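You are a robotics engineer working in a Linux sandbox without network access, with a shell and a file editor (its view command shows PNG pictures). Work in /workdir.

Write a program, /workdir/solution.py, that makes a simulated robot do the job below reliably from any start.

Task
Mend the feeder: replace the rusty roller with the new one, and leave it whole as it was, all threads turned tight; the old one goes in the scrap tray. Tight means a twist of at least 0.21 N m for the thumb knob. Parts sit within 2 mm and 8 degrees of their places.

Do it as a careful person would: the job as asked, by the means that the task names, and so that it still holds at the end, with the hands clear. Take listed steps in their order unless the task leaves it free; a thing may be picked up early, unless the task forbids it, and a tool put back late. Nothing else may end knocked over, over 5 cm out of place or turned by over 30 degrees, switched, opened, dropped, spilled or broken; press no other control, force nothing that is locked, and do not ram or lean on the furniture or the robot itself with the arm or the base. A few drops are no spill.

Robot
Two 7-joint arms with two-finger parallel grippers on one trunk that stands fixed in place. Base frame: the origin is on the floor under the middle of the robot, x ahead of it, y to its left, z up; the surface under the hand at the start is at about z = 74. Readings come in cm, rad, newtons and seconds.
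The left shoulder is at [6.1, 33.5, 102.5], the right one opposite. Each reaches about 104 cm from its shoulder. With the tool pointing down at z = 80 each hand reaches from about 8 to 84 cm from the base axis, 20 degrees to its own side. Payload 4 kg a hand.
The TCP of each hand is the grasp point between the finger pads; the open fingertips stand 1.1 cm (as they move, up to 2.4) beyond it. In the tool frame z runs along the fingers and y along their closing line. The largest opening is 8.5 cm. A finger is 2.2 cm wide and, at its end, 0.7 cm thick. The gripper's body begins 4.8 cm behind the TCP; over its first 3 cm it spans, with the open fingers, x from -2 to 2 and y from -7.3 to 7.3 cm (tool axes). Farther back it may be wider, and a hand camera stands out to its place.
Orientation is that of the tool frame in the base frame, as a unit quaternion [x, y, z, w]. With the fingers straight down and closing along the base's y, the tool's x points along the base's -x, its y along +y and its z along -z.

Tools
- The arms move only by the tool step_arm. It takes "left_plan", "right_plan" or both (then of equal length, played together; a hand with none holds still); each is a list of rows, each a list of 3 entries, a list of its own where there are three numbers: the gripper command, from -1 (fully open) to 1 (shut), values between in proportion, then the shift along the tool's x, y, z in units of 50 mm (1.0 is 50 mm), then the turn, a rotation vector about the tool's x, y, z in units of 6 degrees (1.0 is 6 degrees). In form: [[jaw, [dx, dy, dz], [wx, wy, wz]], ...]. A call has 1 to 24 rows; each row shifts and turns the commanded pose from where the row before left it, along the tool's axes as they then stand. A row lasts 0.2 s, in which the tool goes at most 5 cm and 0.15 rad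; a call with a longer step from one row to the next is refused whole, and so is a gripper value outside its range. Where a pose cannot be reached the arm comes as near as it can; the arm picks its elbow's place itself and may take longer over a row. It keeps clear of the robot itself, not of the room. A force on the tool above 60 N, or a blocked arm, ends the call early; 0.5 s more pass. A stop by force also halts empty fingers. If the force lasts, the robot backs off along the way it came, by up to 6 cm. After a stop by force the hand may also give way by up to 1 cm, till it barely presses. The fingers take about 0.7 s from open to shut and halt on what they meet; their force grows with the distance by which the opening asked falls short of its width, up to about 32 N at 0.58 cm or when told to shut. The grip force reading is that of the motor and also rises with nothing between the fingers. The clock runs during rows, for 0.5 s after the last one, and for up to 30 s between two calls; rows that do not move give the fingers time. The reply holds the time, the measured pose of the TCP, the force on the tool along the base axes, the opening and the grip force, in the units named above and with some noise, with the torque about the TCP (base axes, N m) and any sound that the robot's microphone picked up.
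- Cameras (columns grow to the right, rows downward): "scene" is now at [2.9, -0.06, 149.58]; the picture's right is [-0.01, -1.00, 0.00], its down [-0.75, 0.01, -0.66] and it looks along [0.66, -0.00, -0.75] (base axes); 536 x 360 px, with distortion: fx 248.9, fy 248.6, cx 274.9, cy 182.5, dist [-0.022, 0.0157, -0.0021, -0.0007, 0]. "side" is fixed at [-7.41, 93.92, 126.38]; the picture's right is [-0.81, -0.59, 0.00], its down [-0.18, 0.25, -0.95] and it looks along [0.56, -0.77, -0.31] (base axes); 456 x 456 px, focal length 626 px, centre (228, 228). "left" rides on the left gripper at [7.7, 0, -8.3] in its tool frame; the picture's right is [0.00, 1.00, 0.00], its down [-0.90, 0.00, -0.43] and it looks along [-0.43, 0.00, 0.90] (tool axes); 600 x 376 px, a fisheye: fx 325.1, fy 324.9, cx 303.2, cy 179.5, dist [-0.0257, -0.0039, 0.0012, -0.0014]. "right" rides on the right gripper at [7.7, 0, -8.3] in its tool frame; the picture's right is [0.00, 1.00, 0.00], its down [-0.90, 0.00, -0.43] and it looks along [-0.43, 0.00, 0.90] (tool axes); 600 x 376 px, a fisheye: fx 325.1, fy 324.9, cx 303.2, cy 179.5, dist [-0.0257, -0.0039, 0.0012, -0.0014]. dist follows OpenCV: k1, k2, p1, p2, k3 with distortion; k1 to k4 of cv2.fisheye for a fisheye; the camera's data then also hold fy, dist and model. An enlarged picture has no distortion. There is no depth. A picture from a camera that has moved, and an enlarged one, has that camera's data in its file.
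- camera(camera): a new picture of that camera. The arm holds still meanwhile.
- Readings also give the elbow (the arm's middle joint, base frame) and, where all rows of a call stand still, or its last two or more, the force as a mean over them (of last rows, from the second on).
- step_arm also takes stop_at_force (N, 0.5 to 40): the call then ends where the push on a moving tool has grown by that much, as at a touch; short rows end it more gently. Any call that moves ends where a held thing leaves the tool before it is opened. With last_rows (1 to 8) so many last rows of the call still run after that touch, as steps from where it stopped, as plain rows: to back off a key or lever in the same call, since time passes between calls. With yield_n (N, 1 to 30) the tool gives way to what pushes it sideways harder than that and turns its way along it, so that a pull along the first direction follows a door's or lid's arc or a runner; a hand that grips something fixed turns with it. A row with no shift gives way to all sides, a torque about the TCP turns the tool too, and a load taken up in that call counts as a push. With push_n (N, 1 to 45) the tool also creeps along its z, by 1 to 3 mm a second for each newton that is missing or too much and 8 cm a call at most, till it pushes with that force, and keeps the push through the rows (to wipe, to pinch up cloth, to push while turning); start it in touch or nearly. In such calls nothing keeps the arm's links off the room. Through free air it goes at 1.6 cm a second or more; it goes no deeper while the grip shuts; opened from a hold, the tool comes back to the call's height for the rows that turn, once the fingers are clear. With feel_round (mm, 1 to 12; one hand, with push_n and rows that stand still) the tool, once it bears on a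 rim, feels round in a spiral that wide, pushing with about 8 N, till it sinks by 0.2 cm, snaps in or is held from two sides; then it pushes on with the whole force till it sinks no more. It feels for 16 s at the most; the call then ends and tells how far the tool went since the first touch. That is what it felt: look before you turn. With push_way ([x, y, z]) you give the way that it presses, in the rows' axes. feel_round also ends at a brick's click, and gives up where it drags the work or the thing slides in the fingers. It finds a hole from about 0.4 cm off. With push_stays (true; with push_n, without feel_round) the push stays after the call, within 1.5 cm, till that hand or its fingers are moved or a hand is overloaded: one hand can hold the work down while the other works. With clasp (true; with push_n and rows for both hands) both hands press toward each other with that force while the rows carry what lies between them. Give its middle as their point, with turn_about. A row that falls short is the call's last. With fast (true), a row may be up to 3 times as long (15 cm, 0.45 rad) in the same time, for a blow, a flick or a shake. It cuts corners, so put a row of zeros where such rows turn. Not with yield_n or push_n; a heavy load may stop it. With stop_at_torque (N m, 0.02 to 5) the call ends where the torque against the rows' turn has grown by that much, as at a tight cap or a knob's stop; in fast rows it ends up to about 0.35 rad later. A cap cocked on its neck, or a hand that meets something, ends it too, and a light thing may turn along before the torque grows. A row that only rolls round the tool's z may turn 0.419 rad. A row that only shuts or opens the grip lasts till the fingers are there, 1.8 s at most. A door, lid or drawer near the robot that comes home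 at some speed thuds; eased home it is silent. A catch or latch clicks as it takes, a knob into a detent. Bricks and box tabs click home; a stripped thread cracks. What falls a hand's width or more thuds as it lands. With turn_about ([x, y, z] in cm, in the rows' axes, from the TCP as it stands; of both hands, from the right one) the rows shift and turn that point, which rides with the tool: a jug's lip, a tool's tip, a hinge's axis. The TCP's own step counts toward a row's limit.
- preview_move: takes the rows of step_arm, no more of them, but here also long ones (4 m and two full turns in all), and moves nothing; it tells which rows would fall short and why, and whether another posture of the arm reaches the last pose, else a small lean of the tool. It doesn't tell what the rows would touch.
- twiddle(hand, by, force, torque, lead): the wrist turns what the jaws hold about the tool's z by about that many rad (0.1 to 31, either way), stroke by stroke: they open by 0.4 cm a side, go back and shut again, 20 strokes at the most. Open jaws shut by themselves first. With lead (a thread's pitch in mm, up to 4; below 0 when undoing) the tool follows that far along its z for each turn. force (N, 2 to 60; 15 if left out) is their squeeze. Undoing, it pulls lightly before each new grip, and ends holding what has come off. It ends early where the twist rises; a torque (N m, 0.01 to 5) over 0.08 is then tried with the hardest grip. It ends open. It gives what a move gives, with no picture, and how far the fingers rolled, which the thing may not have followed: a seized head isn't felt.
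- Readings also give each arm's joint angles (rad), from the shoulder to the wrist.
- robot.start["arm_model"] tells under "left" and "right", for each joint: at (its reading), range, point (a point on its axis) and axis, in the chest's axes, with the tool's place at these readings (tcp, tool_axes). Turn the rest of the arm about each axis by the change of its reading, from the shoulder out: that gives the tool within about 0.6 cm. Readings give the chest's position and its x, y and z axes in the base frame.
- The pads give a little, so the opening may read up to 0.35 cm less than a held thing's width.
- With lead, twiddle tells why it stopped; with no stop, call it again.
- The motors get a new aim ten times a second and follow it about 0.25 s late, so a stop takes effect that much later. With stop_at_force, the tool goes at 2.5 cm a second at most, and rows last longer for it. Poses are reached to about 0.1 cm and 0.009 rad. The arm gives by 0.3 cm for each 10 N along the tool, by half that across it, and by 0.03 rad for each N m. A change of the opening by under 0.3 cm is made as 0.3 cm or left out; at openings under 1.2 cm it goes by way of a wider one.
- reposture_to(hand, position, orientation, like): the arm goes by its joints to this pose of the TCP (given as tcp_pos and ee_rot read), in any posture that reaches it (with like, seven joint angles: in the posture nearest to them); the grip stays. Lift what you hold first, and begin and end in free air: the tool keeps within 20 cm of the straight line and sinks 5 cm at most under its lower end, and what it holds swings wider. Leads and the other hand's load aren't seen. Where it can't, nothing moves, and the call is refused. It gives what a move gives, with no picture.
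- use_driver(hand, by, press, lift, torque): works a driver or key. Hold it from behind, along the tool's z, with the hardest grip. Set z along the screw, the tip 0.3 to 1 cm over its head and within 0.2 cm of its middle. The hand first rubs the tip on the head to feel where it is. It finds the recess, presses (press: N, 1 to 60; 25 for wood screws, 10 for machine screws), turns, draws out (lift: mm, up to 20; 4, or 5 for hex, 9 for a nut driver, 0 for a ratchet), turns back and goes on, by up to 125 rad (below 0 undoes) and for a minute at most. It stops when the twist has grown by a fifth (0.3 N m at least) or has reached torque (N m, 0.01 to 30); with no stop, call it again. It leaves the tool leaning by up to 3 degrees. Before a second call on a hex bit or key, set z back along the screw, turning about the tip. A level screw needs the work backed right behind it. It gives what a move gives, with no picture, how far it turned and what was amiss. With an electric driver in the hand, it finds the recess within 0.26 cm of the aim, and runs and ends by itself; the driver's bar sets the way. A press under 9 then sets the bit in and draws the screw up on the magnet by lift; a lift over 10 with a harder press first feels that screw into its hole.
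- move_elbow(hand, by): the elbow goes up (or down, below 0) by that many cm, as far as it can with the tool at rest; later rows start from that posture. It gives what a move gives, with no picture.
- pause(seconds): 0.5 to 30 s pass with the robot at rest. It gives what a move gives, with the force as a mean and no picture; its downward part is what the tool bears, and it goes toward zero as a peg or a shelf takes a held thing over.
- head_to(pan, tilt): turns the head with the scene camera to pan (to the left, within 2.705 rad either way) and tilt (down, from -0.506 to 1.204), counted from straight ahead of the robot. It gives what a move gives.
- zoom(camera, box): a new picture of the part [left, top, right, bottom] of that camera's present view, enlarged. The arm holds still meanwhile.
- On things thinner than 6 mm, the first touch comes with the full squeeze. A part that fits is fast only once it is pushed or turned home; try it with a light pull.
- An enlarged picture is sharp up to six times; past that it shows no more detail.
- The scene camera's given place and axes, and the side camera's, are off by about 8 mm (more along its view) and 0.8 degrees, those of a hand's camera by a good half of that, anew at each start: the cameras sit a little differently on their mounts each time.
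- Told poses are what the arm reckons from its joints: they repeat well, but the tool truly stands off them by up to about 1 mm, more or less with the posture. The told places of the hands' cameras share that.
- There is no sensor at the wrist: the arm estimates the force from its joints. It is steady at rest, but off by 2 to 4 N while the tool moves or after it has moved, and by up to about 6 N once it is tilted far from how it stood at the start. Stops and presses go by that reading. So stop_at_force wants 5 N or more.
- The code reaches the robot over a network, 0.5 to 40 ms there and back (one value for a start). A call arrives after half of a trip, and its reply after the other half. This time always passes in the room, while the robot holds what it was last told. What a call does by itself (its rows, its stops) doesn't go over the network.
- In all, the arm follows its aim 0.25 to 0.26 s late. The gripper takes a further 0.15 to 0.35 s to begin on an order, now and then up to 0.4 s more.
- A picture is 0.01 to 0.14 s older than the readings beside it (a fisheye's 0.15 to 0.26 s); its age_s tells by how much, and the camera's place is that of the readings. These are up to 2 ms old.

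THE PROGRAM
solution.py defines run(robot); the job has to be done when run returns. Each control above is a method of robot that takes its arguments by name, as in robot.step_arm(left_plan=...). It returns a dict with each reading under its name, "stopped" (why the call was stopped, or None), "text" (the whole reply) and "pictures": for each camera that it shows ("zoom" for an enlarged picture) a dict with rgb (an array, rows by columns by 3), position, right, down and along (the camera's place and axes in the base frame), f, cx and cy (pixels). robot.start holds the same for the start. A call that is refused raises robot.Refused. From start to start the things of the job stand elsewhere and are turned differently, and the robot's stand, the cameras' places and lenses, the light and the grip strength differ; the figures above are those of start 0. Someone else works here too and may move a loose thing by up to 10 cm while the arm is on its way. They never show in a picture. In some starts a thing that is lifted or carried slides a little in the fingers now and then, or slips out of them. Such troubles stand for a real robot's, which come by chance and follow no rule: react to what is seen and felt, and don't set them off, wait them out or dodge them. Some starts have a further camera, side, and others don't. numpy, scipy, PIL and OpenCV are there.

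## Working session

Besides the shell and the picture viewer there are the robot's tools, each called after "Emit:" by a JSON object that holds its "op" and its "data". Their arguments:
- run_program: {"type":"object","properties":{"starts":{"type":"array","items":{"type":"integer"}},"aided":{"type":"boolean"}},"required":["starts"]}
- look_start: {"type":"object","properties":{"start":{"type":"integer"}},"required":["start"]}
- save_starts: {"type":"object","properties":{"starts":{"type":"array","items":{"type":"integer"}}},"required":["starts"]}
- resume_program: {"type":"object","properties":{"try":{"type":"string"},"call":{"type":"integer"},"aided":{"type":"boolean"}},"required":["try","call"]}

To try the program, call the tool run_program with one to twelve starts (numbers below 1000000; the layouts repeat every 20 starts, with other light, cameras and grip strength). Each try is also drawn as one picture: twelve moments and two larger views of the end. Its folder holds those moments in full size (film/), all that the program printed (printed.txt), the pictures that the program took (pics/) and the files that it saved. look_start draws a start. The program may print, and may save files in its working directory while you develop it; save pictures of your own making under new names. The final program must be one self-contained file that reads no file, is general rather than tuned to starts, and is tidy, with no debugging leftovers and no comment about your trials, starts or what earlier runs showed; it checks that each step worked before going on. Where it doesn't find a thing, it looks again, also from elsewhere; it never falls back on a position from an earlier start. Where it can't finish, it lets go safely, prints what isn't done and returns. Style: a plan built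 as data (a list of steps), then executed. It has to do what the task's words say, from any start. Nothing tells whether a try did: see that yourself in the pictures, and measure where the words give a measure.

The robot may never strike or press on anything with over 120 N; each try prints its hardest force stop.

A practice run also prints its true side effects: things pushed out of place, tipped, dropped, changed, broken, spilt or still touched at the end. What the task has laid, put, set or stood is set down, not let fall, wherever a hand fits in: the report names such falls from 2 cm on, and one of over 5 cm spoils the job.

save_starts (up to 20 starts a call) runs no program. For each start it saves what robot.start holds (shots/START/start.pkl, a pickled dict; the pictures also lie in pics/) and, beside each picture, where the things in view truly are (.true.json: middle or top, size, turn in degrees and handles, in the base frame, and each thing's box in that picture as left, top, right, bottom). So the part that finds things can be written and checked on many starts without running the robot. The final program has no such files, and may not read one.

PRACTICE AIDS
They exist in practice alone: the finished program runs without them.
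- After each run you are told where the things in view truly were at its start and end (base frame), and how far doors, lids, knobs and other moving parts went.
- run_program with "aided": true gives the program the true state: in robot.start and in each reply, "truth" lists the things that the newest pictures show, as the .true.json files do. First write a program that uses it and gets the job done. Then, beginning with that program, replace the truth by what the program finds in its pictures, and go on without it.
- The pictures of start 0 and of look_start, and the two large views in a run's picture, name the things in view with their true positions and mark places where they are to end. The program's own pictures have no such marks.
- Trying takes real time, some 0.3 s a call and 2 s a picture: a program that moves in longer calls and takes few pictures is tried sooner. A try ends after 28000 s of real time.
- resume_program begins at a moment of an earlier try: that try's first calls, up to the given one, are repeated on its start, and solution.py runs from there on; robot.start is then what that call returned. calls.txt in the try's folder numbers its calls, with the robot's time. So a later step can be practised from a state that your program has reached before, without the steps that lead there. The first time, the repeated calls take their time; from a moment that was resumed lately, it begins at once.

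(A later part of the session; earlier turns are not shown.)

View /workdir/v/scenes0.png

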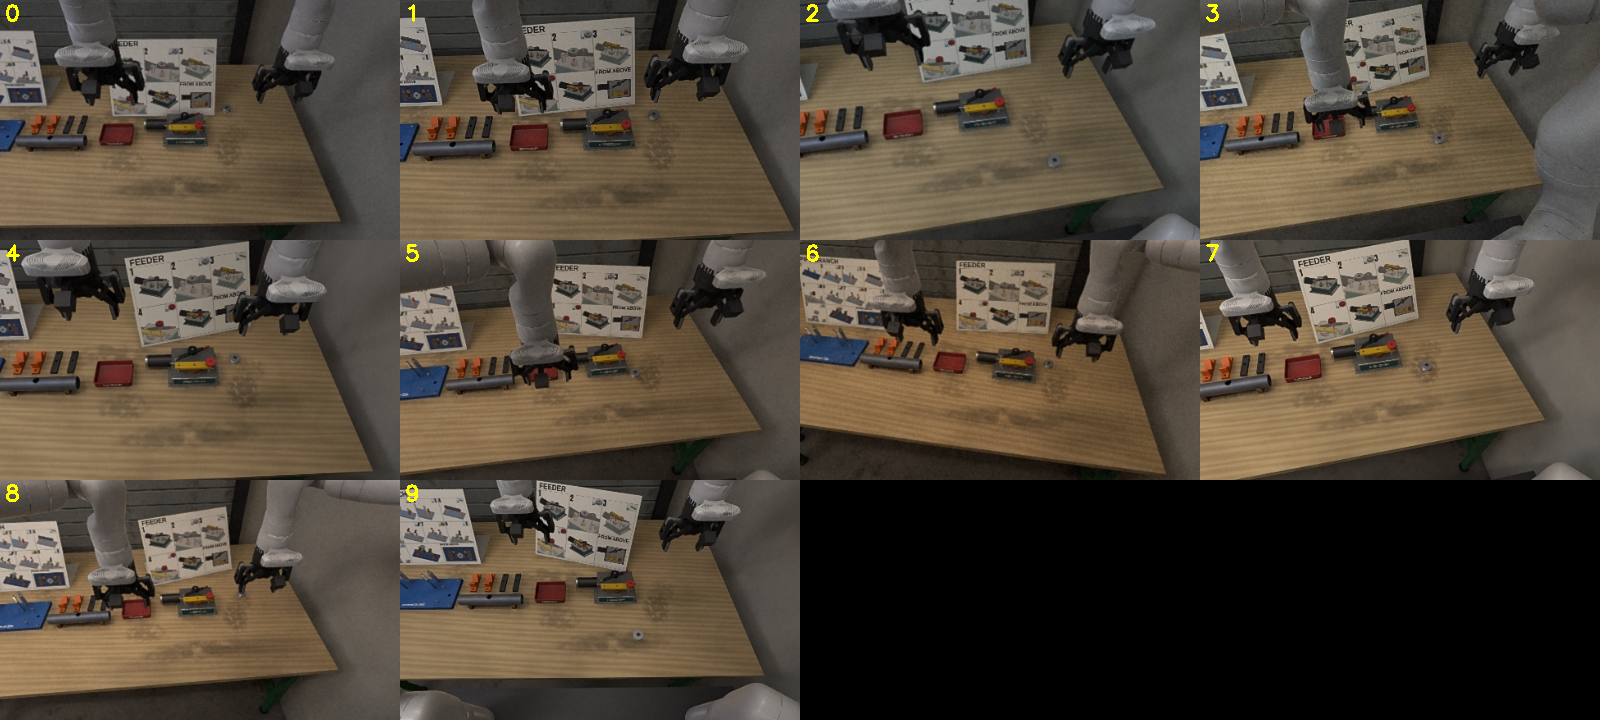

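View /workdir/v/scenes1.png

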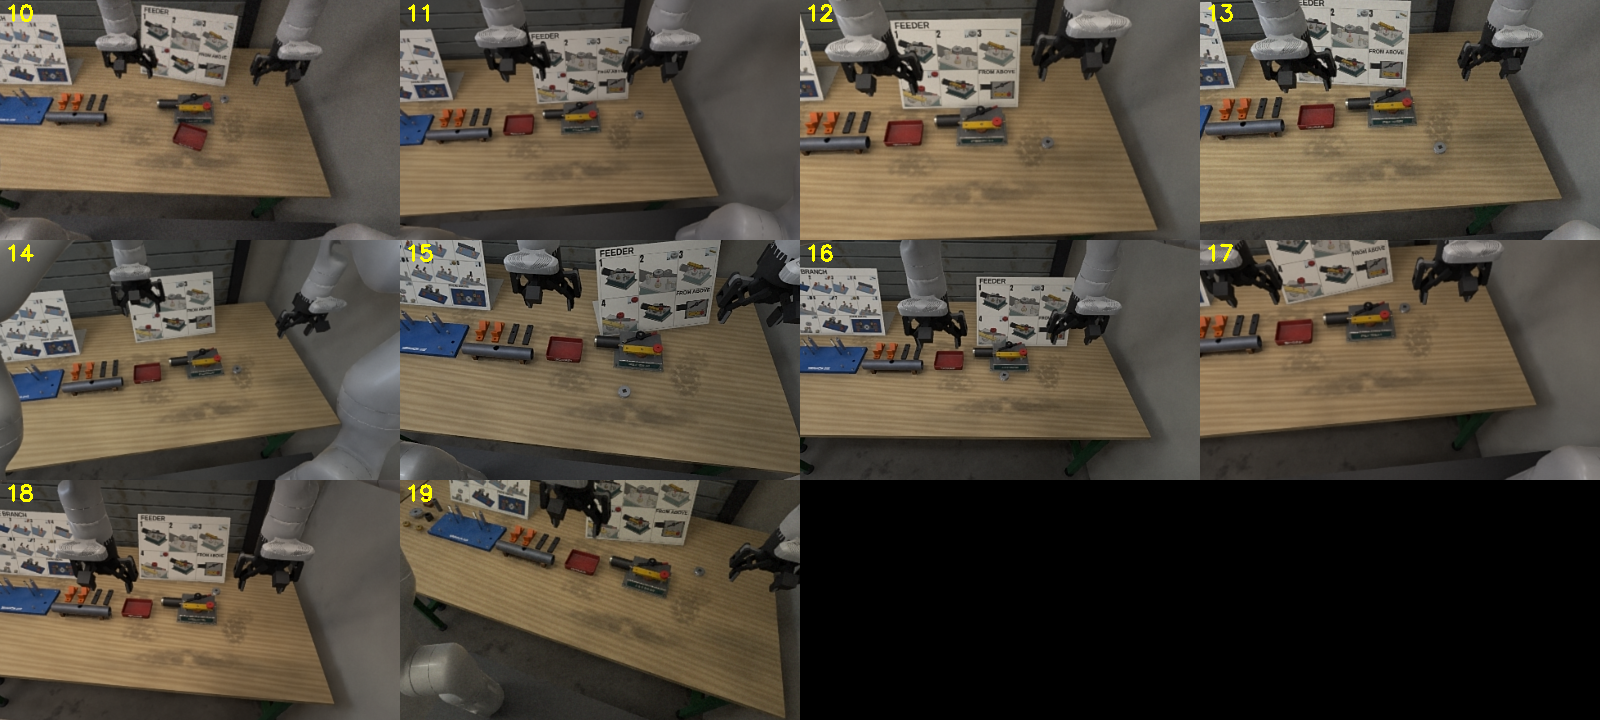

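```bash
cd /workdir && cat > solution.py <<'EOF'
import numpy as np, pickle
from scipy.spatial.transform import Rotation as Rot
DOWN = np.array([[-1.,0,0],[0,1,0],[0,0,-1]])
def run(robot):
    st = {'r': robot.start}
    def pose(h):
        r = st['r']; return np.array(r[h+'_tcp_pos']), Rot.from_quat(r[h+'_ee_rot']).as_matrix()
    def move(h, p, R, jaw=-1, **kw):
        p0, R0 = pose(h)
        rv = Rot.from_matrix(R0.T@R).as_rotvec()
        n = int(max(1, np.ceil(np.linalg.norm(p-p0)/4.0), np.ceil(np.linalg.norm(rv)/0.14)))
        rows=[]; Rc=R0
        for i in range(n):
            rows.append([jaw, list(Rc.T@(p-p0)/n/5), list(rv/n/np.radians(6))])
            Rc = Rc@Rot.from_rotvec(rv/n).as_matrix()
        for i in range(0,n,24):
            st['r']=robot.step_arm(**{h+'_plan':rows[i:i+24]}, **kw)
        print(st['r']['text']); print(list(st['r']['pictures']))
    T={t['name']:t for t in robot.start['truth']} if isinstance(robot.start['truth'],list) else None
    print(robot.start['truth'])
    c=np.array([61.3,-1.0,81.3])
    move('left', np.array([35,40,112.]), DOWN)
    r=robot.zoom(camera='scene', box=[195,90,315,180]); print(r['text'], {k:v for k,v in r['pictures']['zoom'].items() if k!='rgb'})
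    r=robot.zoom(camera='side', box=[0,130,240,330])
    move('right', c+[0,0,14], DOWN)
    r=robot.camera(camera='right'); print(r['text'])
    r=robot.zoom(camera='right', box=[200,60,400,260]); print({k:v for k,v in r['pictures']['zoom'].items() if k!='rgb'})
    move('right', c+[3,0,5], DOWN)
    r=robot.camera(camera='right')
    r=robot.zoom(camera='right', box=[150,0,450,250])
    Rp = Rot.from_euler('y',-35,degrees=True).as_matrix()@DOWN
    move('right', c+[-10,0,18], Rp)
    r=robot.camera(camera='right')
    r=robot.zoom(camera='right', box=[150,100,450,376])
    Rp = Rot.from_euler('y',-30,degrees=True).as_matrix()@DOWN
    move('right', c+[-8,0,2], Rp)
    r=robot.camera(camera='right')
    r=robot.zoom(camera='right', box=[180,0,420,200])
EOF
```

```text
(no output)
```

Emit:
{"op": "run_program", "data": {"starts": [0], "aided": true}}

```text
start 0: the program ran to its end; ended at 11 s after 15 calls; force stops 0; side effects: none; picture: runs/002_start0/film.png
truly, at the start (base frame, cm): new roller middle [77.4, -18.7, 74.7], turned 84.0 degrees; keeper bar middle [61.3, -1.0, 81.3], turned -90.0 degrees; thumb knob middle [61.3, -5.8, 82.5], turned -90.0 degrees; rusty roller middle [61.3, -1.0, 80.1], turned -90.0 degrees; scrap tray top [63.1, 25.0, 74.4], turned -90.0 degrees; scrap tray middle [63.1, 25.0, 75.4], turned -90.0 degrees
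truly, at the end (base frame, cm): new roller middle [77.4, -18.7, 74.7], turned 84.0 degrees; keeper bar middle [61.3, -1.0, 81.3], turned -90.0 degrees; thumb knob middle [61.3, -5.8, 82.5], turned -90.0 degrees; rusty roller middle [61.3, -1.0, 80.1], turned -90.0 degrees; scrap tray top [63.1, 25.0, 74.4], turned -90.0 degrees; scrap tray middle [63.1, 25.0, 75.4], turned -90.0 degrees; leaflet middle [83.3, 7.9, 87.3], turned -90.0 degrees; drilled pipe middle [58.6, 47.5, 77.4], turned -90.0 degrees; clamp strap middle [69.0, 40.0, 74.5], turned -90.0 degrees
array([ 0.4308, -0.0039, -0.9025]), 'f': 892.9, 'cx': 310.2, 'cy': 362.1, 'age_s': 0.184}
clock: 7.4
left_tcp_pos: [34.95, 39.98, 112.03]
left_ee_rot: [0.001, 1.0, 0.0, 0.0]
left_ft_force: [0.2, 1.8, 1.0]
left_ft_torque: [-0.43, -0.09, -0.04]
left_grip_width: 8.52
left_gripper_force: 0.1
left_joint angles: [-1.442, 0.548, -1.922, 1.634, 0.515, 1.698, 2.679]
left_elbow: [7.37, 54.4, 138.7]
right_tcp_pos: [64.36, -0.95, 86.38]
right_ee_rot: [0.0, 1.0, 0.002, -0.001]
right_ft_force: [-0.3, -1.0, 0.1]
right_ft_torque: [0.11, 0.18, -0.03]
right_grip_width: 8.52
right_gripper_force: 0.0
right_joint angles: [0.251, 1.155, -0.894, 0.752, 0.794, 1.471, 2.327]
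right_elbow: [43.31, -24.21, 119.9]
right joints allow a turn about the tool's z of: [5.76, -0.698]
chest position: [0.0, 0.0, 102.48]
chest axes: [[1.0, 0.0, 0.0], [0.0, 1.0, 0.0], [0.0, 0.0, 1.0]]
head pan, tilt: [-0.007, 0.85]
[]
clock: 9.2
left_tcp_pos: [34.95, 39.97, 112.03]
left_ee_rot: [0.001, 1.0, 0.0, -0.001]
left_ft_force: [0.2, -2.0, 0.5]
left_ft_torque: [0.11, -0.06, 0.01]
left_grip_width: 8.52
left_gripper_force: 0.0
left_joint angles: [-1.44, 0.548, -1.922, 1.632, 0.515, 1.698, 2.679]
left_elbow: [7.37, 54.4, 138.7]
right_tcp_pos: [51.2, -1.1, 99.2]
right_ee_rot: [0.0, 0.953, 0.001, 0.304]
right_ft_force: [1.1, 2.2, 0.4]
right_ft_torque: [-0.23, 0.38, -0.12]
right_grip_width: 8.52
right_gripper_force: 0.1
right_joint angles: [0.318, 0.501, -0.789, 1.749, 1.127, 0.974, 1.501]
right_elbow: [25.1, -27.5, 139.61]
right joints allow a turn about the tool's z of: [5.934, -1.571]
chest position: [0.0, 0.0, 102.48]
chest axes: [[1.0, 0.0, 0.0], [0.0, 1.0, 0.0], [0.0, 0.0, 1.0]]
head pan, tilt: [-0.007, 0.85]
[]
clock: 10.7
left_tcp_pos: [34.95, 39.98, 112.03]
left_ee_rot: [0.001, 1.0, 0.0, 0.0]
left_ft_force: [0.0, -1.7, -0.3]
left_ft_torque: [0.07, -0.09, -0.01]
left_grip_width: 8.52
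left_gripper_force: 0.1
left_joint angles: [-1.442, 0.548, -1.922, 1.634, 0.517, 1.698, 2.679]
left_elbow: [7.37, 54.4, 138.7]
right_tcp_pos: [53.26, -0.92, 83.32]
right_ee_rot: [-0.002, 0.967, -0.001, 0.256]
right_ft_force: [1.2, 1.2, 1.8]
right_ft_torque: [-0.05, 0.44, 0.12]
right_grip_width: 8.52
right_gripper_force: 0.1
right_joint angles: [0.374, 0.789, -0.644, 1.801, 1.389, 0.806, 1.257]
right_elbow: [33.79, -22.8, 132.42]
right joints allow a turn about the tool's z of: [6.283, -1.745]
chest position: [0.0, 0.0, 102.48]
chest axes: [[1.0, 0.0, 0.0], [0.0, 1.0, 0.0], [0.0, 0.0, 1.0]]
head pan, tilt: [-0.007, 0.85]
[]
```

```bash
cd /workdir && ls -R runs/002_start0 && cat runs/002_start0/calls.txt && head -c 2500 runs/002_start0/printed.txt
```

```text
runs/002_start0:
calls.txt
film
film.png
pics
printed.txt
solution.py

runs/002_start0/film:
00_0s.png
01_0s.png
02_0s.png
03_6s.png
04_6s.png
05_6s.png
06_6s.png
07_6s.png
08_6s.png
09_11s.png
10_11s.png
11_11s.png

runs/002_start0/pics:
000_left.json
000_left.png
000_right.json
000_right.png
000_scene.json
000_scene.png
000_side.json
000_side.png
002_zoom.json
002_zoom.png
003_zoom.json
003_zoom.png
006_right.json
006_right.png
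007_zoom.json
007_zoom.png
009_right.json
009_right.png
010_zoom.json
010_zoom.png
012_right.json
012_right.png
013_zoom.json
013_zoom.png
015_right.json
015_right.png
016_zoom.json
016_zoom.png
1 4.1 s step_arm
2 4.1 s zoom
3 4.1 s zoom
4 6.2 s step_arm
5 6.2 s camera
6 6.3 s zoom
7 7.4 s step_arm
8 7.4 s camera
9 7.4 s zoom
10 9.2 s step_arm
11 9.2 s camera
12 9.2 s zoom
13 10.7 s step_arm
14 10.7 s camera
15 10.8 s zoom
[{'name': 'new roller', 'centre': [77.4, -18.7, 74.7], 'size': [4.0, 4.0, 1.4], 'yaw': 84.0, 'tilt': 0, 'foot_top_z': [74.0, 75.4]}, {'name': 'keeper bar', 'centre': [61.3, -1.0, 81.3], 'size': [12.0, 2.4, 0.8], 'yaw': -90.0, 'tilt': 0, 'foot_top_z': [80.9, 81.7]}, {'name': 'thumb knob', 'centre': [61.3, -5.8, 82.5], 'size': [3.0, 3.0, 1.6], 'yaw': -90.0, 'tilt': 0, 'foot_top_z': [81.7, 83.3]}, {'name': 'rusty roller', 'centre': [61.3, -1.0, 80.1], 'size': [4.0, 4.0, 1.4], 'yaw': -90.0, 'tilt': 0, 'foot_top_z': [79.4, 80.8]}, {'name': 'scrap tray', 'top': [63.1, 25.0, 74.4], 'size': [11.0, 8.0], 'yaw': -90.0}, {'name': 'scrap tray', 'centre': [63.1, 25.0, 75.4], 'size': [12.0, 9.0, 2.8], 'yaw': -90.0, 'tilt': 0, 'foot_top_z': [74.0, 76.8]}]
clock: 4.1
left_tcp_pos: [34.95, 39.99, 112.03]
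left_ee_rot: [0.001, 1.0, -0.001, 0.0]
left_ft_force: [0.3, -1.1, 1.0]
left_ft_torque: [0.04, -0.11, -0.02]
left_grip_width: 8.52
left_gripper_force: 0.1
left_joint angles: [-1.443, 0.55, -1.923, 1.634, 0.515, 1.696, 2.679]
left_elbow: [7.39, 54.5, 138.68]
right_tcp_pos: [48.79, -24.0, 107.35]
right_ee_rot: [0.0, 1.0, -0.001, 0.001]
right_ft_force: [-1.0, 0.0, 0.0]
right_ft_torque: [-0.11, -0.15, 0.04]
right_grip_width: 8.52
right_gripper_force: 0.0
right_joint angles: [-0.487, 0.545, -1.194, 1.381, 0.504, 1.545, 2.477]
right_elbow: [24.41, -43.81, 138.8]
left joints allow a turn about the tool's z of: [0.873, -6.283]
chest position: [0.0, 0.0, 102.48]
chest axes: [[1.0, 0.0001, 0.0], [-0.0001, 1.0, 0.0], [0.0, 0.0, 1.0]]
head pan, tilt: [-0.007, 0.85]
[]
3.96 times; it has an f, cx and cy of its own {'position': array([ 2.9000e+00, -6.0000e-02,  1.4958e+02]), 'right': array([-0.0072, -1.    ,  0.    ]), 'down': array([-0.7514,  0.0054, -0.6598]), 'along': array([ 0.6598, -0.0047, -0.7514]), 'f': 985.9, 'cx': 346.9, 'cy': 367.0, 'age_s': 0.026}
clock: 6.2
left_tcp_pos: [34.95, 39.96, 112.03]
left_ee_rot: [0.001, 1.0, 0.0, 0.0]
left_ft_force: [0.0, 0.7, 1.4]
left_ft_torque: [-0.25, -0.14, -0.01]
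left_grip_width: 8.52
left_gripper_force: 0.0
left_joint angles: [-1.442, 0.548, -1.922, 1.634, 0.517, 1.698, 2.679]
left_elbow: [7.37, 54.4, 138.7]
right_tcp_pos: [61.28, -0.98, 95.29]
right_ee_rot: [0.0, 1.0, -0.003, 0.0]
right_ft_force: [-0.9, -1.5, -1.3]
right_ft_torque: [0.21, -0.13, 0.08]
right_grip_width: 8.52
right_gripper_force: 0.0
right_joint angles: [0.267, 1.016, -0.901, 0.75, 0.733, 1.599, 2.311]
right_elbow: [40.5, -24.41, 125.01]
right joints allow a turn about the t
```

View /workdir/runs/002_start0/film.png

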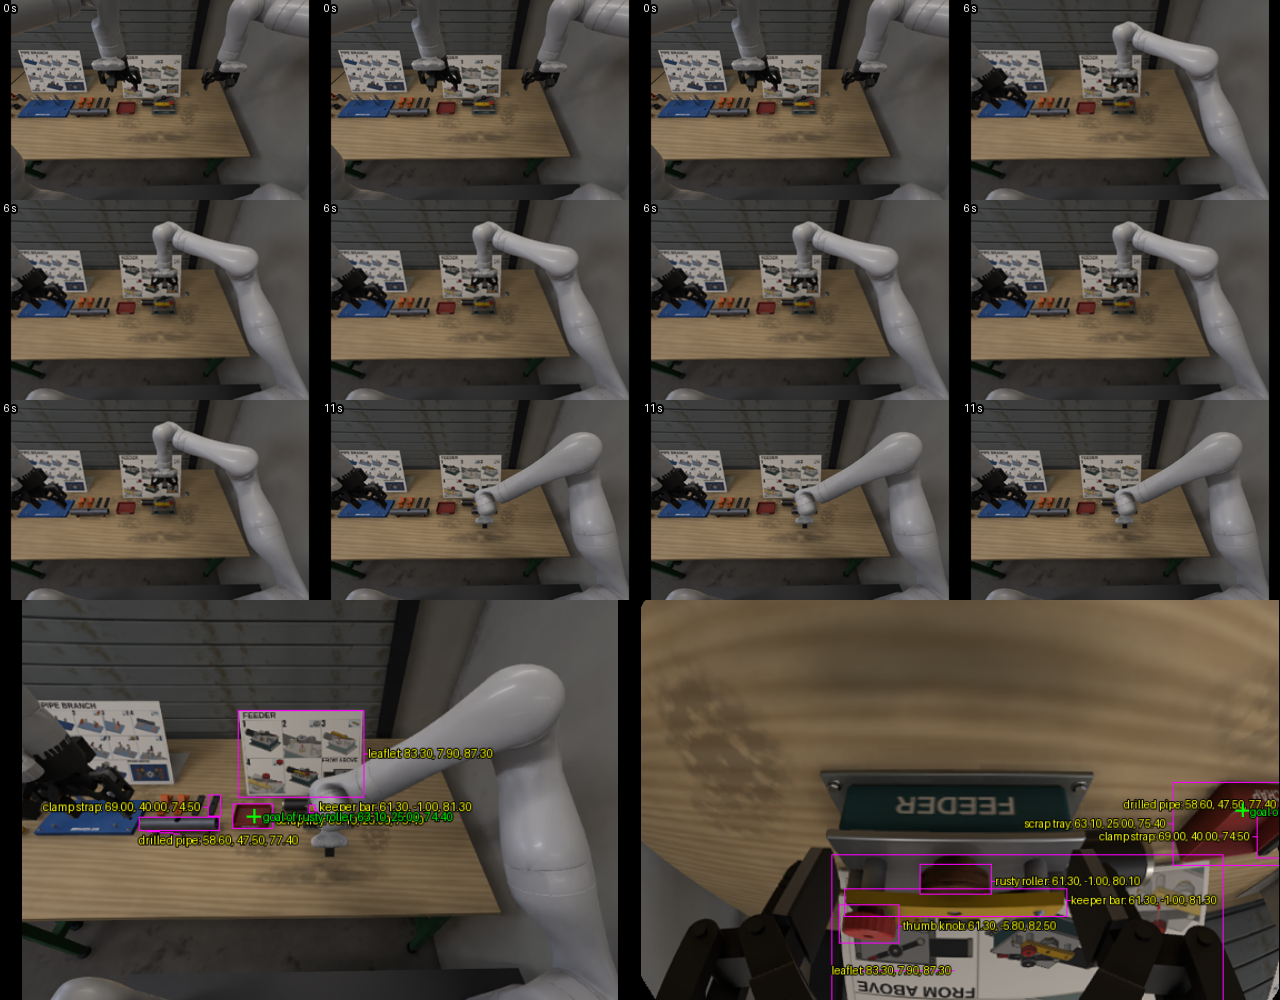

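View /workdir/runs/002_start0/pics/002_zoom.png

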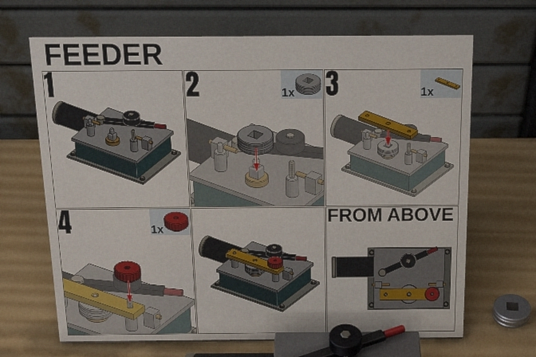

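View /workdir/runs/002_start0/pics/007_zoom.png

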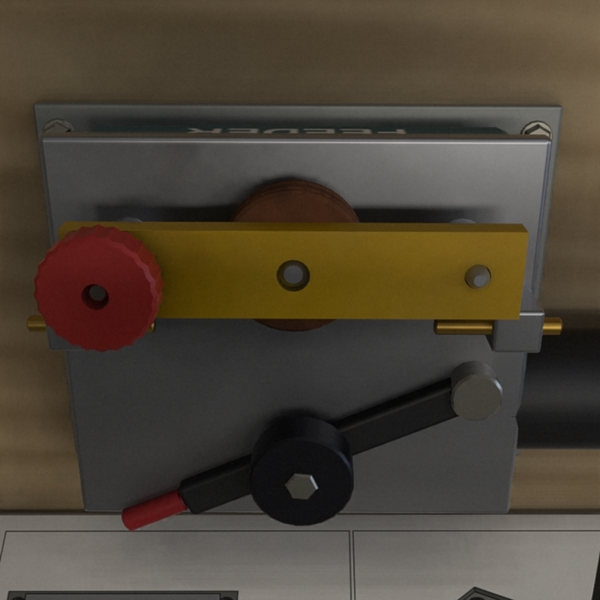

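View /workdir/runs/002_start0/pics/010_zoom.png

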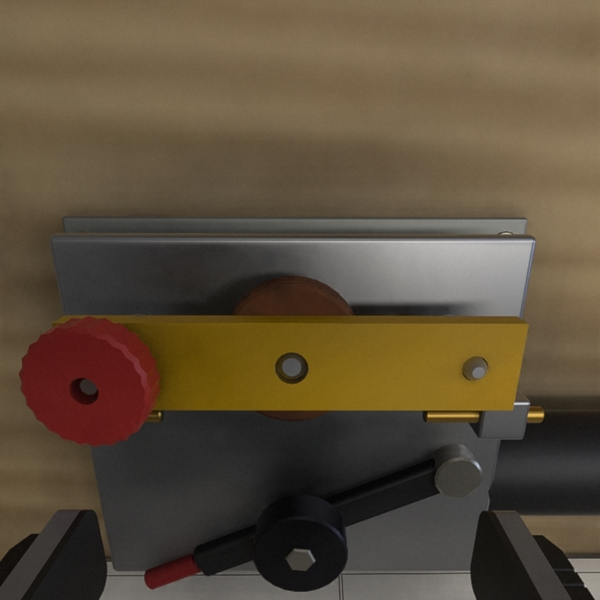

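View /workdir/runs/002_start0/pics/012_right.png

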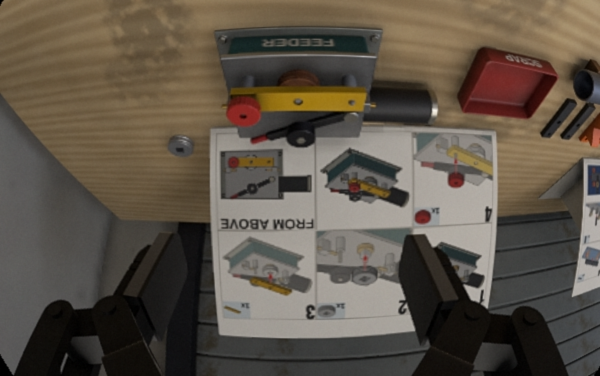

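View /workdir/runs/002_start0/pics/013_zoom.png

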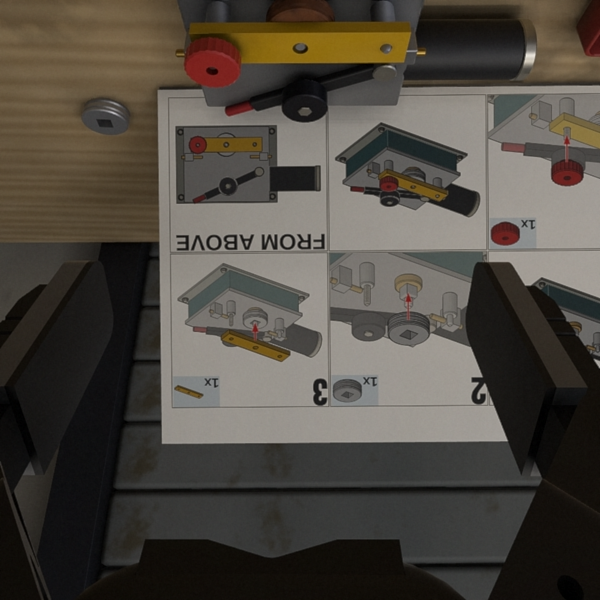

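```bash
cd /workdir && cat > lib0.py <<'EOF'
import numpy as np, pickle
from scipy.spatial.transform import Rotation as Rot
DOWN = np.array([[-1.,0,0],[0,1,0],[0,0,-1]])
def RZ(d): return Rot.from_euler('z',d,degrees=True).as_matrix()
def RY(d): return Rot.from_euler('y',d,degrees=True).as_matrix()
def RX(d): return Rot.from_euler('x',d,degrees=True).as_matrix()
class B:
    def __init__(s, robot):
        s.robot=robot; s.r=robot.start; s.jaw={'left':-1,'right':-1}
    def pose(s,h='right'):
        r = s.r; return np.array(r[h+'_tcp_pos']), Rot.from_quat(r[h+'_ee_rot']).as_matrix()
    def show(s,tag,h='right'):
        r=s.r
        print(tag, 't',r['clock'], r[h+'_tcp_pos'], r[h+'_ee_rot'], 'F',r[h+'_ft_force'], 'T',r[h+'_ft_torque'], 'w',r[h+'_grip_width'], r[h+'_gripper_force'], r['stopped'])
        known=('clock','left_','right_','chest','head pan','left joints','right joints')
        for l in r['text'].split('\n'):
            if not l.startswith(known): print('    >>',l)
    def truth(s, r=None):
        r=r or s.r
        for t in r.get('truth',[]):
            if t['name'] in ('new roller','keeper bar','thumb knob','rusty roller'): print('      ',t['name'],t['centre'],t['yaw'],t['tilt'])
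    def move(s, p, R, jaw=None, h='right', step=4.0, **kw):
        p=np.array(p,float)
        if jaw is not None: s.jaw[h]=jaw
        p0, R0 = s.pose(h)
        rv = Rot.from_matrix(R0.T@R).as_rotvec()
        n = int(max(1, np.ceil(np.linalg.norm(p-p0)/step), np.ceil(np.linalg.norm(rv)/0.14)))
        rows=[]; Rc=R0
        for i in range(n):
            rows.append([s.jaw[h], list(Rc.T@(p-p0)/n/5), list(rv/n/np.radians(6))])
            Rc = Rc@Rot.from_rotvec(rv/n).as_matrix()
        for i in range(0,n,24):
            s.r=s.robot.step_arm(**{h+'_plan':rows[i:i+24]}, **kw)
        s.show('move %s'%np.round(p,2),h)
    def grip(s,w,h='right'):
        s.jaw[h]=float(np.clip(1-2*w/8.5,-1,1))
        s.r=s.robot.step_arm(**{h+'_plan':[[s.jaw[h],[0,0,0],[0,0,0]]]*2})
        s.show('grip %s'%w,h)
    def zoom_at(s, p, half=90, h='right'):
        tp,R=s.pose(h)
        c=tp+R@np.array([7.7,0,-8.3]); d=R.T@(np.array(p)-c)
        x=d[1]; y=d@[-0.902,0,-0.431]; z=d@[-0.431,0,0.902]
        th=np.arctan2(np.hypot(x,y),z); k=th*(1-0.0257*th**2)/max(np.hypot(x,y),1e-9)
        u=303+325*k*x; v=180+325*k*y
        u=np.clip(u,half,600-half); v=np.clip(v,half,376-half)
        r=s.robot.zoom(camera=h, box=[int(u-half),int(v-half),int(u+half),int(v+half)])
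        return r
EOF
cat lib0.py > solution.py; cat >> solution.py <<'EOF'
def run(robot):
    b=B(robot)
    c=np.array([61.3,-1.0,81.3])
    b.move([35,40,112.], DOWN,h='left')
    for box in ([205,105,245,145],[235,105,280,145],[268,105,308,145],[205,138,245,176],[235,138,280,176]):
        robot.zoom(camera='scene', box=box)
    Rp = RY(-45)@DOWN
    b.move(c+[-3,8,16], Rp)
    robot.camera(camera='right')
    for box in ([150,60,300,210],[250,60,400,210],[330,60,480,210],[220,160,380,320]):
        robot.zoom(camera='right', box=box)
    b.move(c+[-12,0,8], RY(-30)@DOWN)
    b.move(c+[-8,0,2], RY(-45)@DOWN)
    b.zoom_at(c,120)
    b.zoom_at(c+[0,-4,0],60)
    b.zoom_at(c+[0,0,-1],60)
    b.zoom_at(c+[0,4,0],60)
    b.move(c+[-12,0,12], DOWN)
    b.move([77.4,-18.7,86], DOWN)
    b.zoom_at([77.4,-18.7,75],50)
EOF
```

```text
(no output)
```

Emit:
{"op": "run_program", "data": {"starts": [0], "aided": true}}

```text
start 0: the program ran to its end; ended at 14 s after 21 calls; force stops 0; side effects: none; picture: runs/003_start0/film.png
truly, at the start (base frame, cm): new roller middle [77.4, -18.7, 74.7], turned 84.0 degrees; keeper bar middle [61.3, -1.0, 81.3], turned -90.0 degrees; thumb knob middle [61.3, -5.8, 82.5], turned -90.0 degrees; rusty roller middle [61.3, -1.0, 80.1], turned -90.0 degrees; scrap tray top [63.1, 25.0, 74.4], turned -90.0 degrees; scrap tray middle [63.1, 25.0, 75.4], turned -90.0 degrees
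truly, at the end (base frame, cm): new roller middle [77.4, -18.7, 74.7], turned 84.0 degrees; keeper bar middle [61.3, -1.0, 81.3], turned -90.0 degrees; thumb knob middle [61.3, -5.8, 82.5], turned -90.0 degrees; rusty roller middle [61.3, -1.0, 80.1], turned -90.0 degrees; scrap tray top [63.1, 25.0, 74.4], turned -90.0 degrees; leaflet middle [83.3, 7.9, 87.3], turned -90.0 degrees; drilled pipe middle [58.6, 47.5, 77.4], turned -90.0 degrees
move [ 35.  40. 112.] t 3.9 [34.92, 39.97, 112.06] [0.001, 1.0, -0.002, 0.001] F [0.1, -1.5, 1.4] T [0.07, -0.12, -0.01] w 8.52 0.1 None
move [58.3  7.  97.3] t 6.3 [58.19, 7.03, 97.28] [0.001, 0.924, -0.002, 0.382] F [0.6, -0.6, 1.2] T [0.23, 0.23, 0.23] w 8.52 0.2 None
move [49.3 -1.  89.3] t 7.7 [49.36, -1.06, 89.29] [0.0, 0.965, 0.002, 0.262] F [-0.5, -0.3, 1.0] T [0.24, 0.27, 0.13] w 8.52 0.1 None
move [53.3 -1.  83.3] t 8.9 [53.26, -0.96, 83.23] [-0.002, 0.926, -0.001, 0.379] F [0.5, -0.1, 1.0] T [0.12, 0.22, 0.2] w 8.52 0.1 None
move [49.3 -1.  93.3] t 11.1 [49.35, -1.04, 93.37] [-0.001, 1.0, 0.004, 0.004] F [-0.5, -0.2, -0.2] T [-0.04, 0.09, 0.07] w 8.52 0.1 None
move [ 77.4 -18.7  86. ] t 13.9 [76.46, -18.4, 86.11] [-0.001, 1.0, -0.002, 0.0] F [-1.5, -1.2, 0.4] T [0.2, 0.0, -0.1] w 8.52 0.2 None
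    >> right hand out of reach, approached as far as the arm can: row 9 (row 9: joint 4 at its end (1 is at the shoulder); short by 0.9 cm and 0.0 rad)
```

```bash
cd /workdir && cat > mont.py <<'EOF'
import sys,cv2,numpy as np,glob
def mont(files,out,cols=3,h=480,flip=False):
    ims=[]
    for f in files:
        im=cv2.imread(f) if isinstance(f,str) else f
        if flip: im=im[::-1,::-1].copy()
        im=cv2.resize(im,(int(im.shape[1]*h/im.shape[0]),h),interpolation=cv2.INTER_AREA if im.shape[0]>h else cv2.INTER_CUBIC)
        if isinstance(f,str): cv2.putText(im,'/'.join(f.split('/')[-3::2])[:-4],(4,14),0,0.45,(0,255,255),1)
        ims.append(im)
    W=max(i.shape[1] for i in ims)
    ims=[np.pad(i,((0,0),(0,W-i.shape[1]),(0,0))) for i in ims]
    while len(ims)%cols: ims.append(np.zeros_like(ims[0]))
    cv2.imwrite(out,np.vstack([np.hstack(ims[i:i+cols]) for i in range(0,len(ims),cols)]))
if __name__=='__main__':
    mont(sys.argv[4:],sys.argv[1],int(sys.argv[2]),int(sys.argv[3]))
EOF
ls runs/003_start0/pics/*.png; cd runs/003_start0/pics; python3 - <<'EOF'
import sys; sys.path.insert(0,'/workdir')
from mont import mont; import glob
f=sorted(glob.glob('/workdir/runs/003_start0/pics/*zoom.png'))
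mont(f[5:9],'/workdir/v/a.png',2,600,True)
mont(f[9:],'/workdir/v/b.png',3,500,True)
EOF
```

```text
runs/003_start0/pics/000_left.png
runs/003_start0/pics/000_right.png
runs/003_start0/pics/000_scene.png
runs/003_start0/pics/000_side.png
runs/003_start0/pics/002_zoom.png
runs/003_start0/pics/003_zoom.png
runs/003_start0/pics/004_zoom.png
runs/003_start0/pics/005_zoom.png
runs/003_start0/pics/006_zoom.png
runs/003_start0/pics/009_right.png
runs/003_start0/pics/010_zoom.png
runs/003_start0/pics/011_zoom.png
runs/003_start0/pics/012_zoom.png
runs/003_start0/pics/013_zoom.png
runs/003_start0/pics/016_zoom.png
runs/003_start0/pics/017_zoom.png
runs/003_start0/pics/018_zoom.png
runs/003_start0/pics/019_zoom.png
runs/003_start0/pics/023_zoom.png
```

View /workdir/v/a.png

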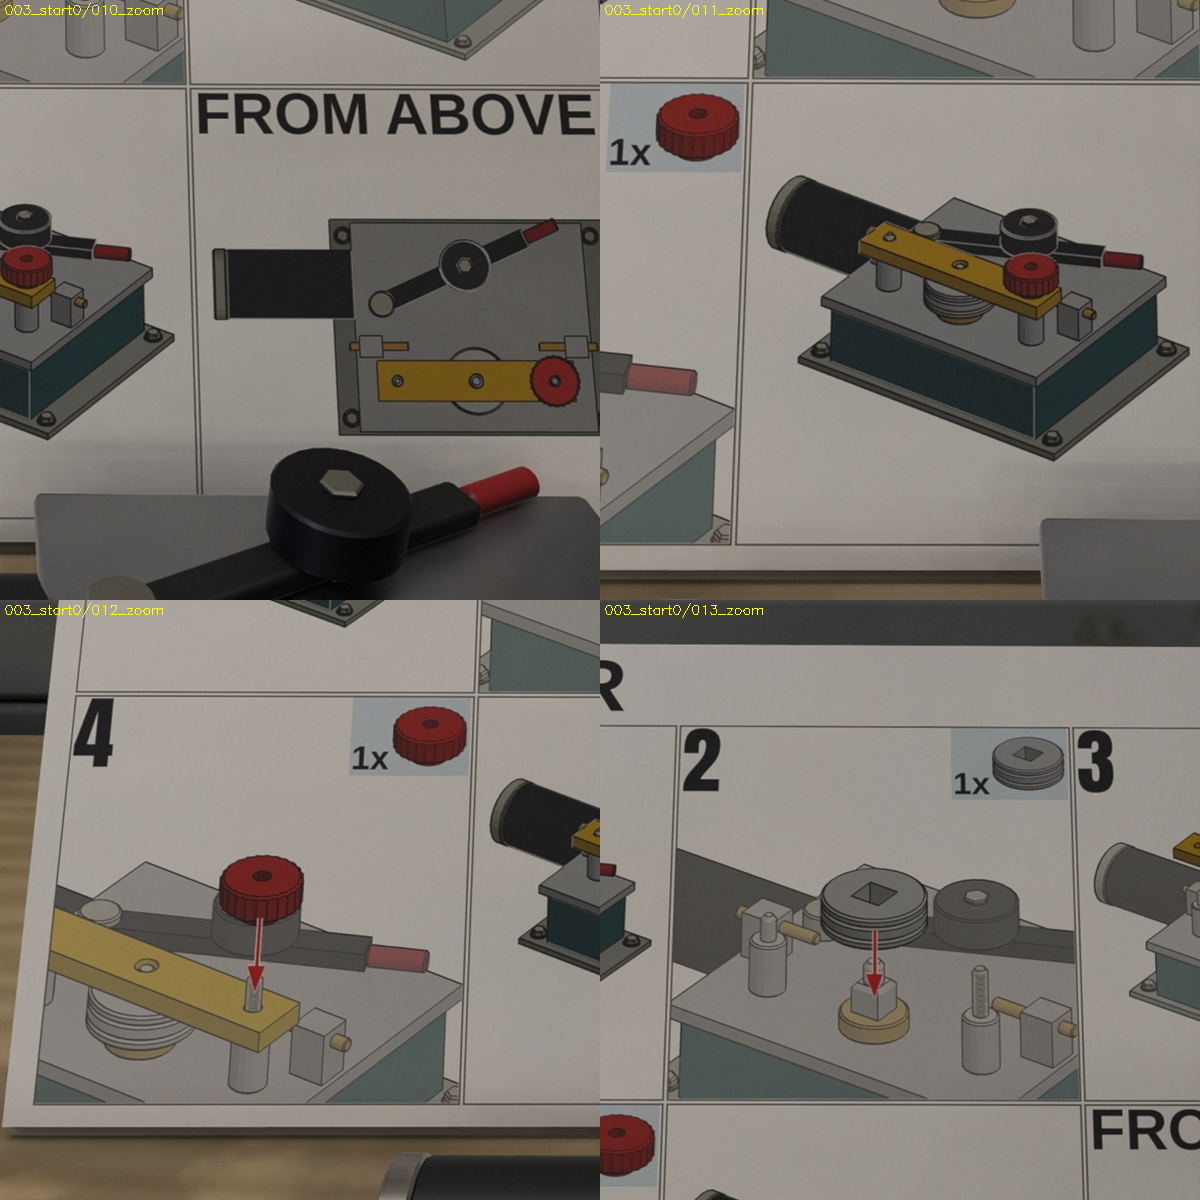

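View /workdir/v/b.png

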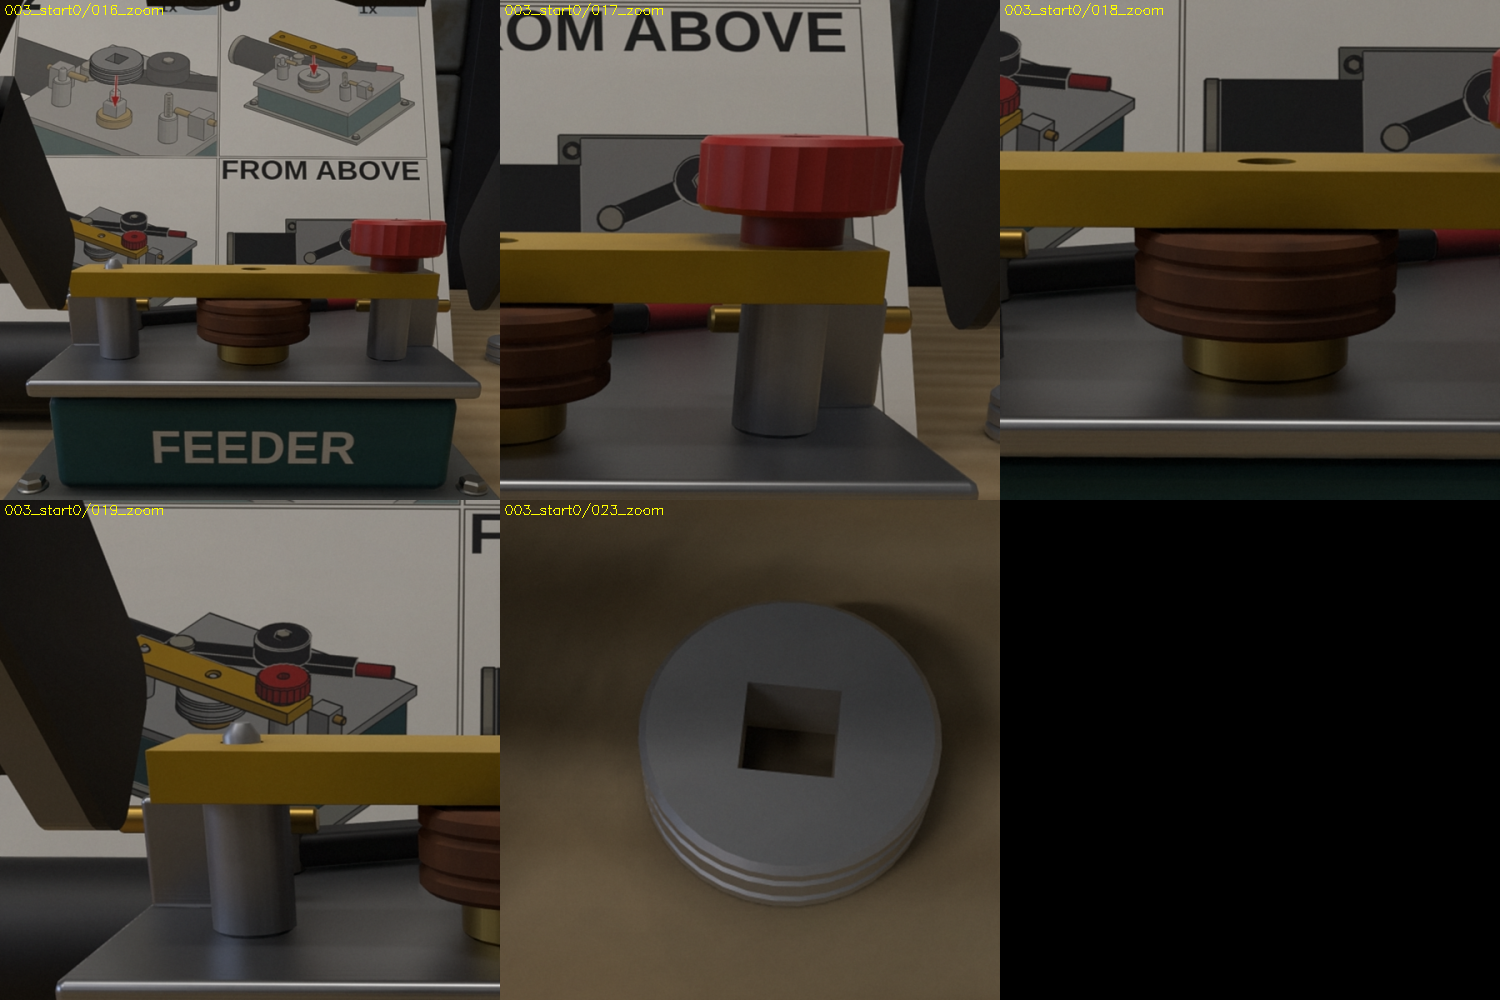

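```bash
cd /workdir && cat lib0.py > solution.py; cat >> solution.py <<'EOF'
def run(robot):
    b=B(robot)
    c=np.array([61.3,-1.0,81.3])
    b.move([35,40,112.], DOWN,h='left')
    # fingertip reach at several openings
    b.move([50,-18,82], DOWN)
    for w in (0.0,2.4,3.0,4.0,5.0,6.0,8.5):
        b.grip(w)
        b.move([50,-18,77.2], DOWN)
        b.move([50,-18,74.6], DOWN, step=0.15, stop_at_force=6)
        b.r=robot.pause(seconds=0.5); b.show('pause')
        b.move([50,-18,78], DOWN)
    b.move([50,-18,90], DOWN)
    k=c+[0,-4.8,0]; k[2]=84.3
    b.move(k+[0,0,5], DOWN)
    b.grip(4.2)
    b.move(k, DOWN)
    b.zoom_at(k+[0,0,-1.5],70)
    b.grip(0)
    b.truth(b.zoom_at(k+[0,0,-1.5],70))
    for i in range(4):
        b.r=robot.twiddle(hand='right',by=-25,lead=-0.8,force=20,torque=0.6); b.show('twiddle'); print(b.r['right_joint angles'])
        b.truth(b.zoom_at(k+[0,0,-1.5],70))
        if b.r['right_gripper_force']>5: break
EOF
```

```text
(no output)
```

Emit:
{"op": "run_program", "data": {"starts": [0], "aided": true}}

```text
start 0: the program ran to its end; ended at 268 s after 50 calls; force stops 0; side effects: wd knob is still touched; picture: runs/004_start0/film.png
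truly, at the start (base frame, cm): new roller middle [77.4, -18.7, 74.7], turned 84.0 degrees; keeper bar middle [61.3, -1.0, 81.3], turned -90.0 degrees; thumb knob middle [61.3, -5.8, 82.5], turned -90.0 degrees; rusty roller middle [61.3, -1.0, 80.1], turned -90.0 degrees; scrap tray top [63.1, 25.0, 74.4], turned -90.0 degrees; scrap tray middle [63.1, 25.0, 75.4], turned -90.0 degrees
truly, at the end (base frame, cm): new roller middle [77.4, -18.7, 74.7], turned 84.0 degrees; keeper bar middle [61.3, -1.0, 81.3], turned -90.0 degrees; thumb knob middle [61.3, -5.8, 83.6], turned -60.0 degrees; rusty roller middle [61.3, -1.0, 80.1], turned -90.0 degrees; scrap tray top [63.1, 25.0, 74.4], turned -90.0 degrees; leaflet middle [83.3, 7.9, 87.3], turned -90.0 degrees; scrap tray middle [63.1, 25.0, 75.4], turned -90.0 degrees; drilled pipe middle [58.6, 47.5, 77.4], turned -90.0 degrees
as asked; the commanded pose now lies on the row's line, as far along as the tool got
pause t 53.6 [49.98, -17.96, 75.15] [0.0, 1.0, -0.002, -0.002] F [0.3, -1.2, 1.1] T [0.21, 0.23, 0.01] w 8.52 0.6 None
move [ 50. -18.  78.] t 54.3 [49.95, -17.99, 77.93] [0.0, 1.0, -0.002, -0.001] F [-0.4, 0.5, -2.2] T [0.01, 0.17, 0.02] w 8.47 0.0 None
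move [ 50. -18.  90.] t 55.7 [50.04, -18.06, 90.05] [0.0, 1.0, -0.002, 0.001] F [-0.1, -0.2, -1.4] T [-0.06, 0.08, -0.07] w 8.47 0.0 None
move [61.3 -5.8 89.3] t 57.5 [61.25, -5.78, 89.33] [-0.001, 1.0, 0.003, 0.0] F [-3.2, -0.5, -1.0] T [0.22, -0.11, 0.09] w 8.47 0.1 None
grip 4.2 t 59.0 [61.24, -5.8, 89.33] [-0.001, 1.0, 0.003, 0.0] F [-3.0, -0.6, -1.5] T [0.24, -0.1, 0.09] w 4.15 0.1 None
move [61.3 -5.8 84.3] t 59.9 [61.31, -5.79, 84.23] [-0.001, 1.0, 0.002, -0.001] F [-1.4, -0.4, 1.7] T [0.06, 0.0, -0.07] w 4.15 0.1 None
grip 0 t 61.3 [61.29, -5.79, 84.32] [-0.001, 1.0, 0.002, -0.001] F [-0.3, -0.2, 1.1] T [0.06, 0.17, -0.15] w 3.0 32.0 None
       new roller [77.4, -18.7, 74.7] 84.0 0
       keeper bar [61.3, -1.0, 81.3] -90.0 0
       thumb knob [61.3, -5.8, 82.5] -90.0 0
       rusty roller [61.3, -1.0, 80.1] -90.0 0
twiddle t 131.1 [61.29, -5.81, 84.51] [-0.259, 0.966, -0.004, -0.004] F [-0.3, 1.6, -0.4] T [-0.27, 0.12, 0.12] w 4.44 0.0 None
    >> fingers rolled: -13.09
    >> strokes: 5
[0.147, 1.04, -0.78, 1.063, 0.689, 1.286, 2.819]
       new roller [77.4, -18.7, 74.7] 84.0 0
       keeper bar [61.3, -1.0, 81.3] -90.0 0
       thumb knob [61.3, -5.8, 82.7] -60.0 0
       rusty roller [61.3, -1.0, 80.1] -90.0 0
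twiddle t 200.8 [61.3, -5.78, 84.68] [-0.258, 0.966, -0.002, 0.002] F [-1.9, -0.1, -2.3] T [0.15, -0.09, -0.01] w 4.44 0.0 None
    >> fingers rolled: -12.566
    >> strokes: 5
[0.154, 1.018, -0.74, 1.082, 0.654, 1.255, 2.831]
       new roller [77.4, -18.7, 74.7] 84.0 0
       keeper bar [61.3, -1.0, 81.3] -90.0 0
       thumb knob [61.3, -5.8, 82.9] -60.0 0
       rusty roller [61.3, -1.0, 80.1] -90.0 0
twiddle t 268.1 [61.32, -5.86, 85.48] [-0.255, 0.967, 0.003, 0.001] F [0.0, 0.6, -2.7] T [-0.09, 0.3, 0.01] w 3.0 31.8 it has come off its thread and is still held
    >> fingers rolled: -12.566
    >> strokes: 5
    >> stopped: it has come off its thread and is still held
[0.147, 1.009, -0.745, 1.073, 0.641, 1.269, 2.84]
       new roller [77.4, -18.7, 74.7] 84.0 0
       keeper bar [61.3, -1.0, 81.3] -90.0 0
       thumb knob [61.3, -5.8, 83.6] -60.0 0
       rusty roller [61.3, -1.0, 80.1] -90.0 0
```

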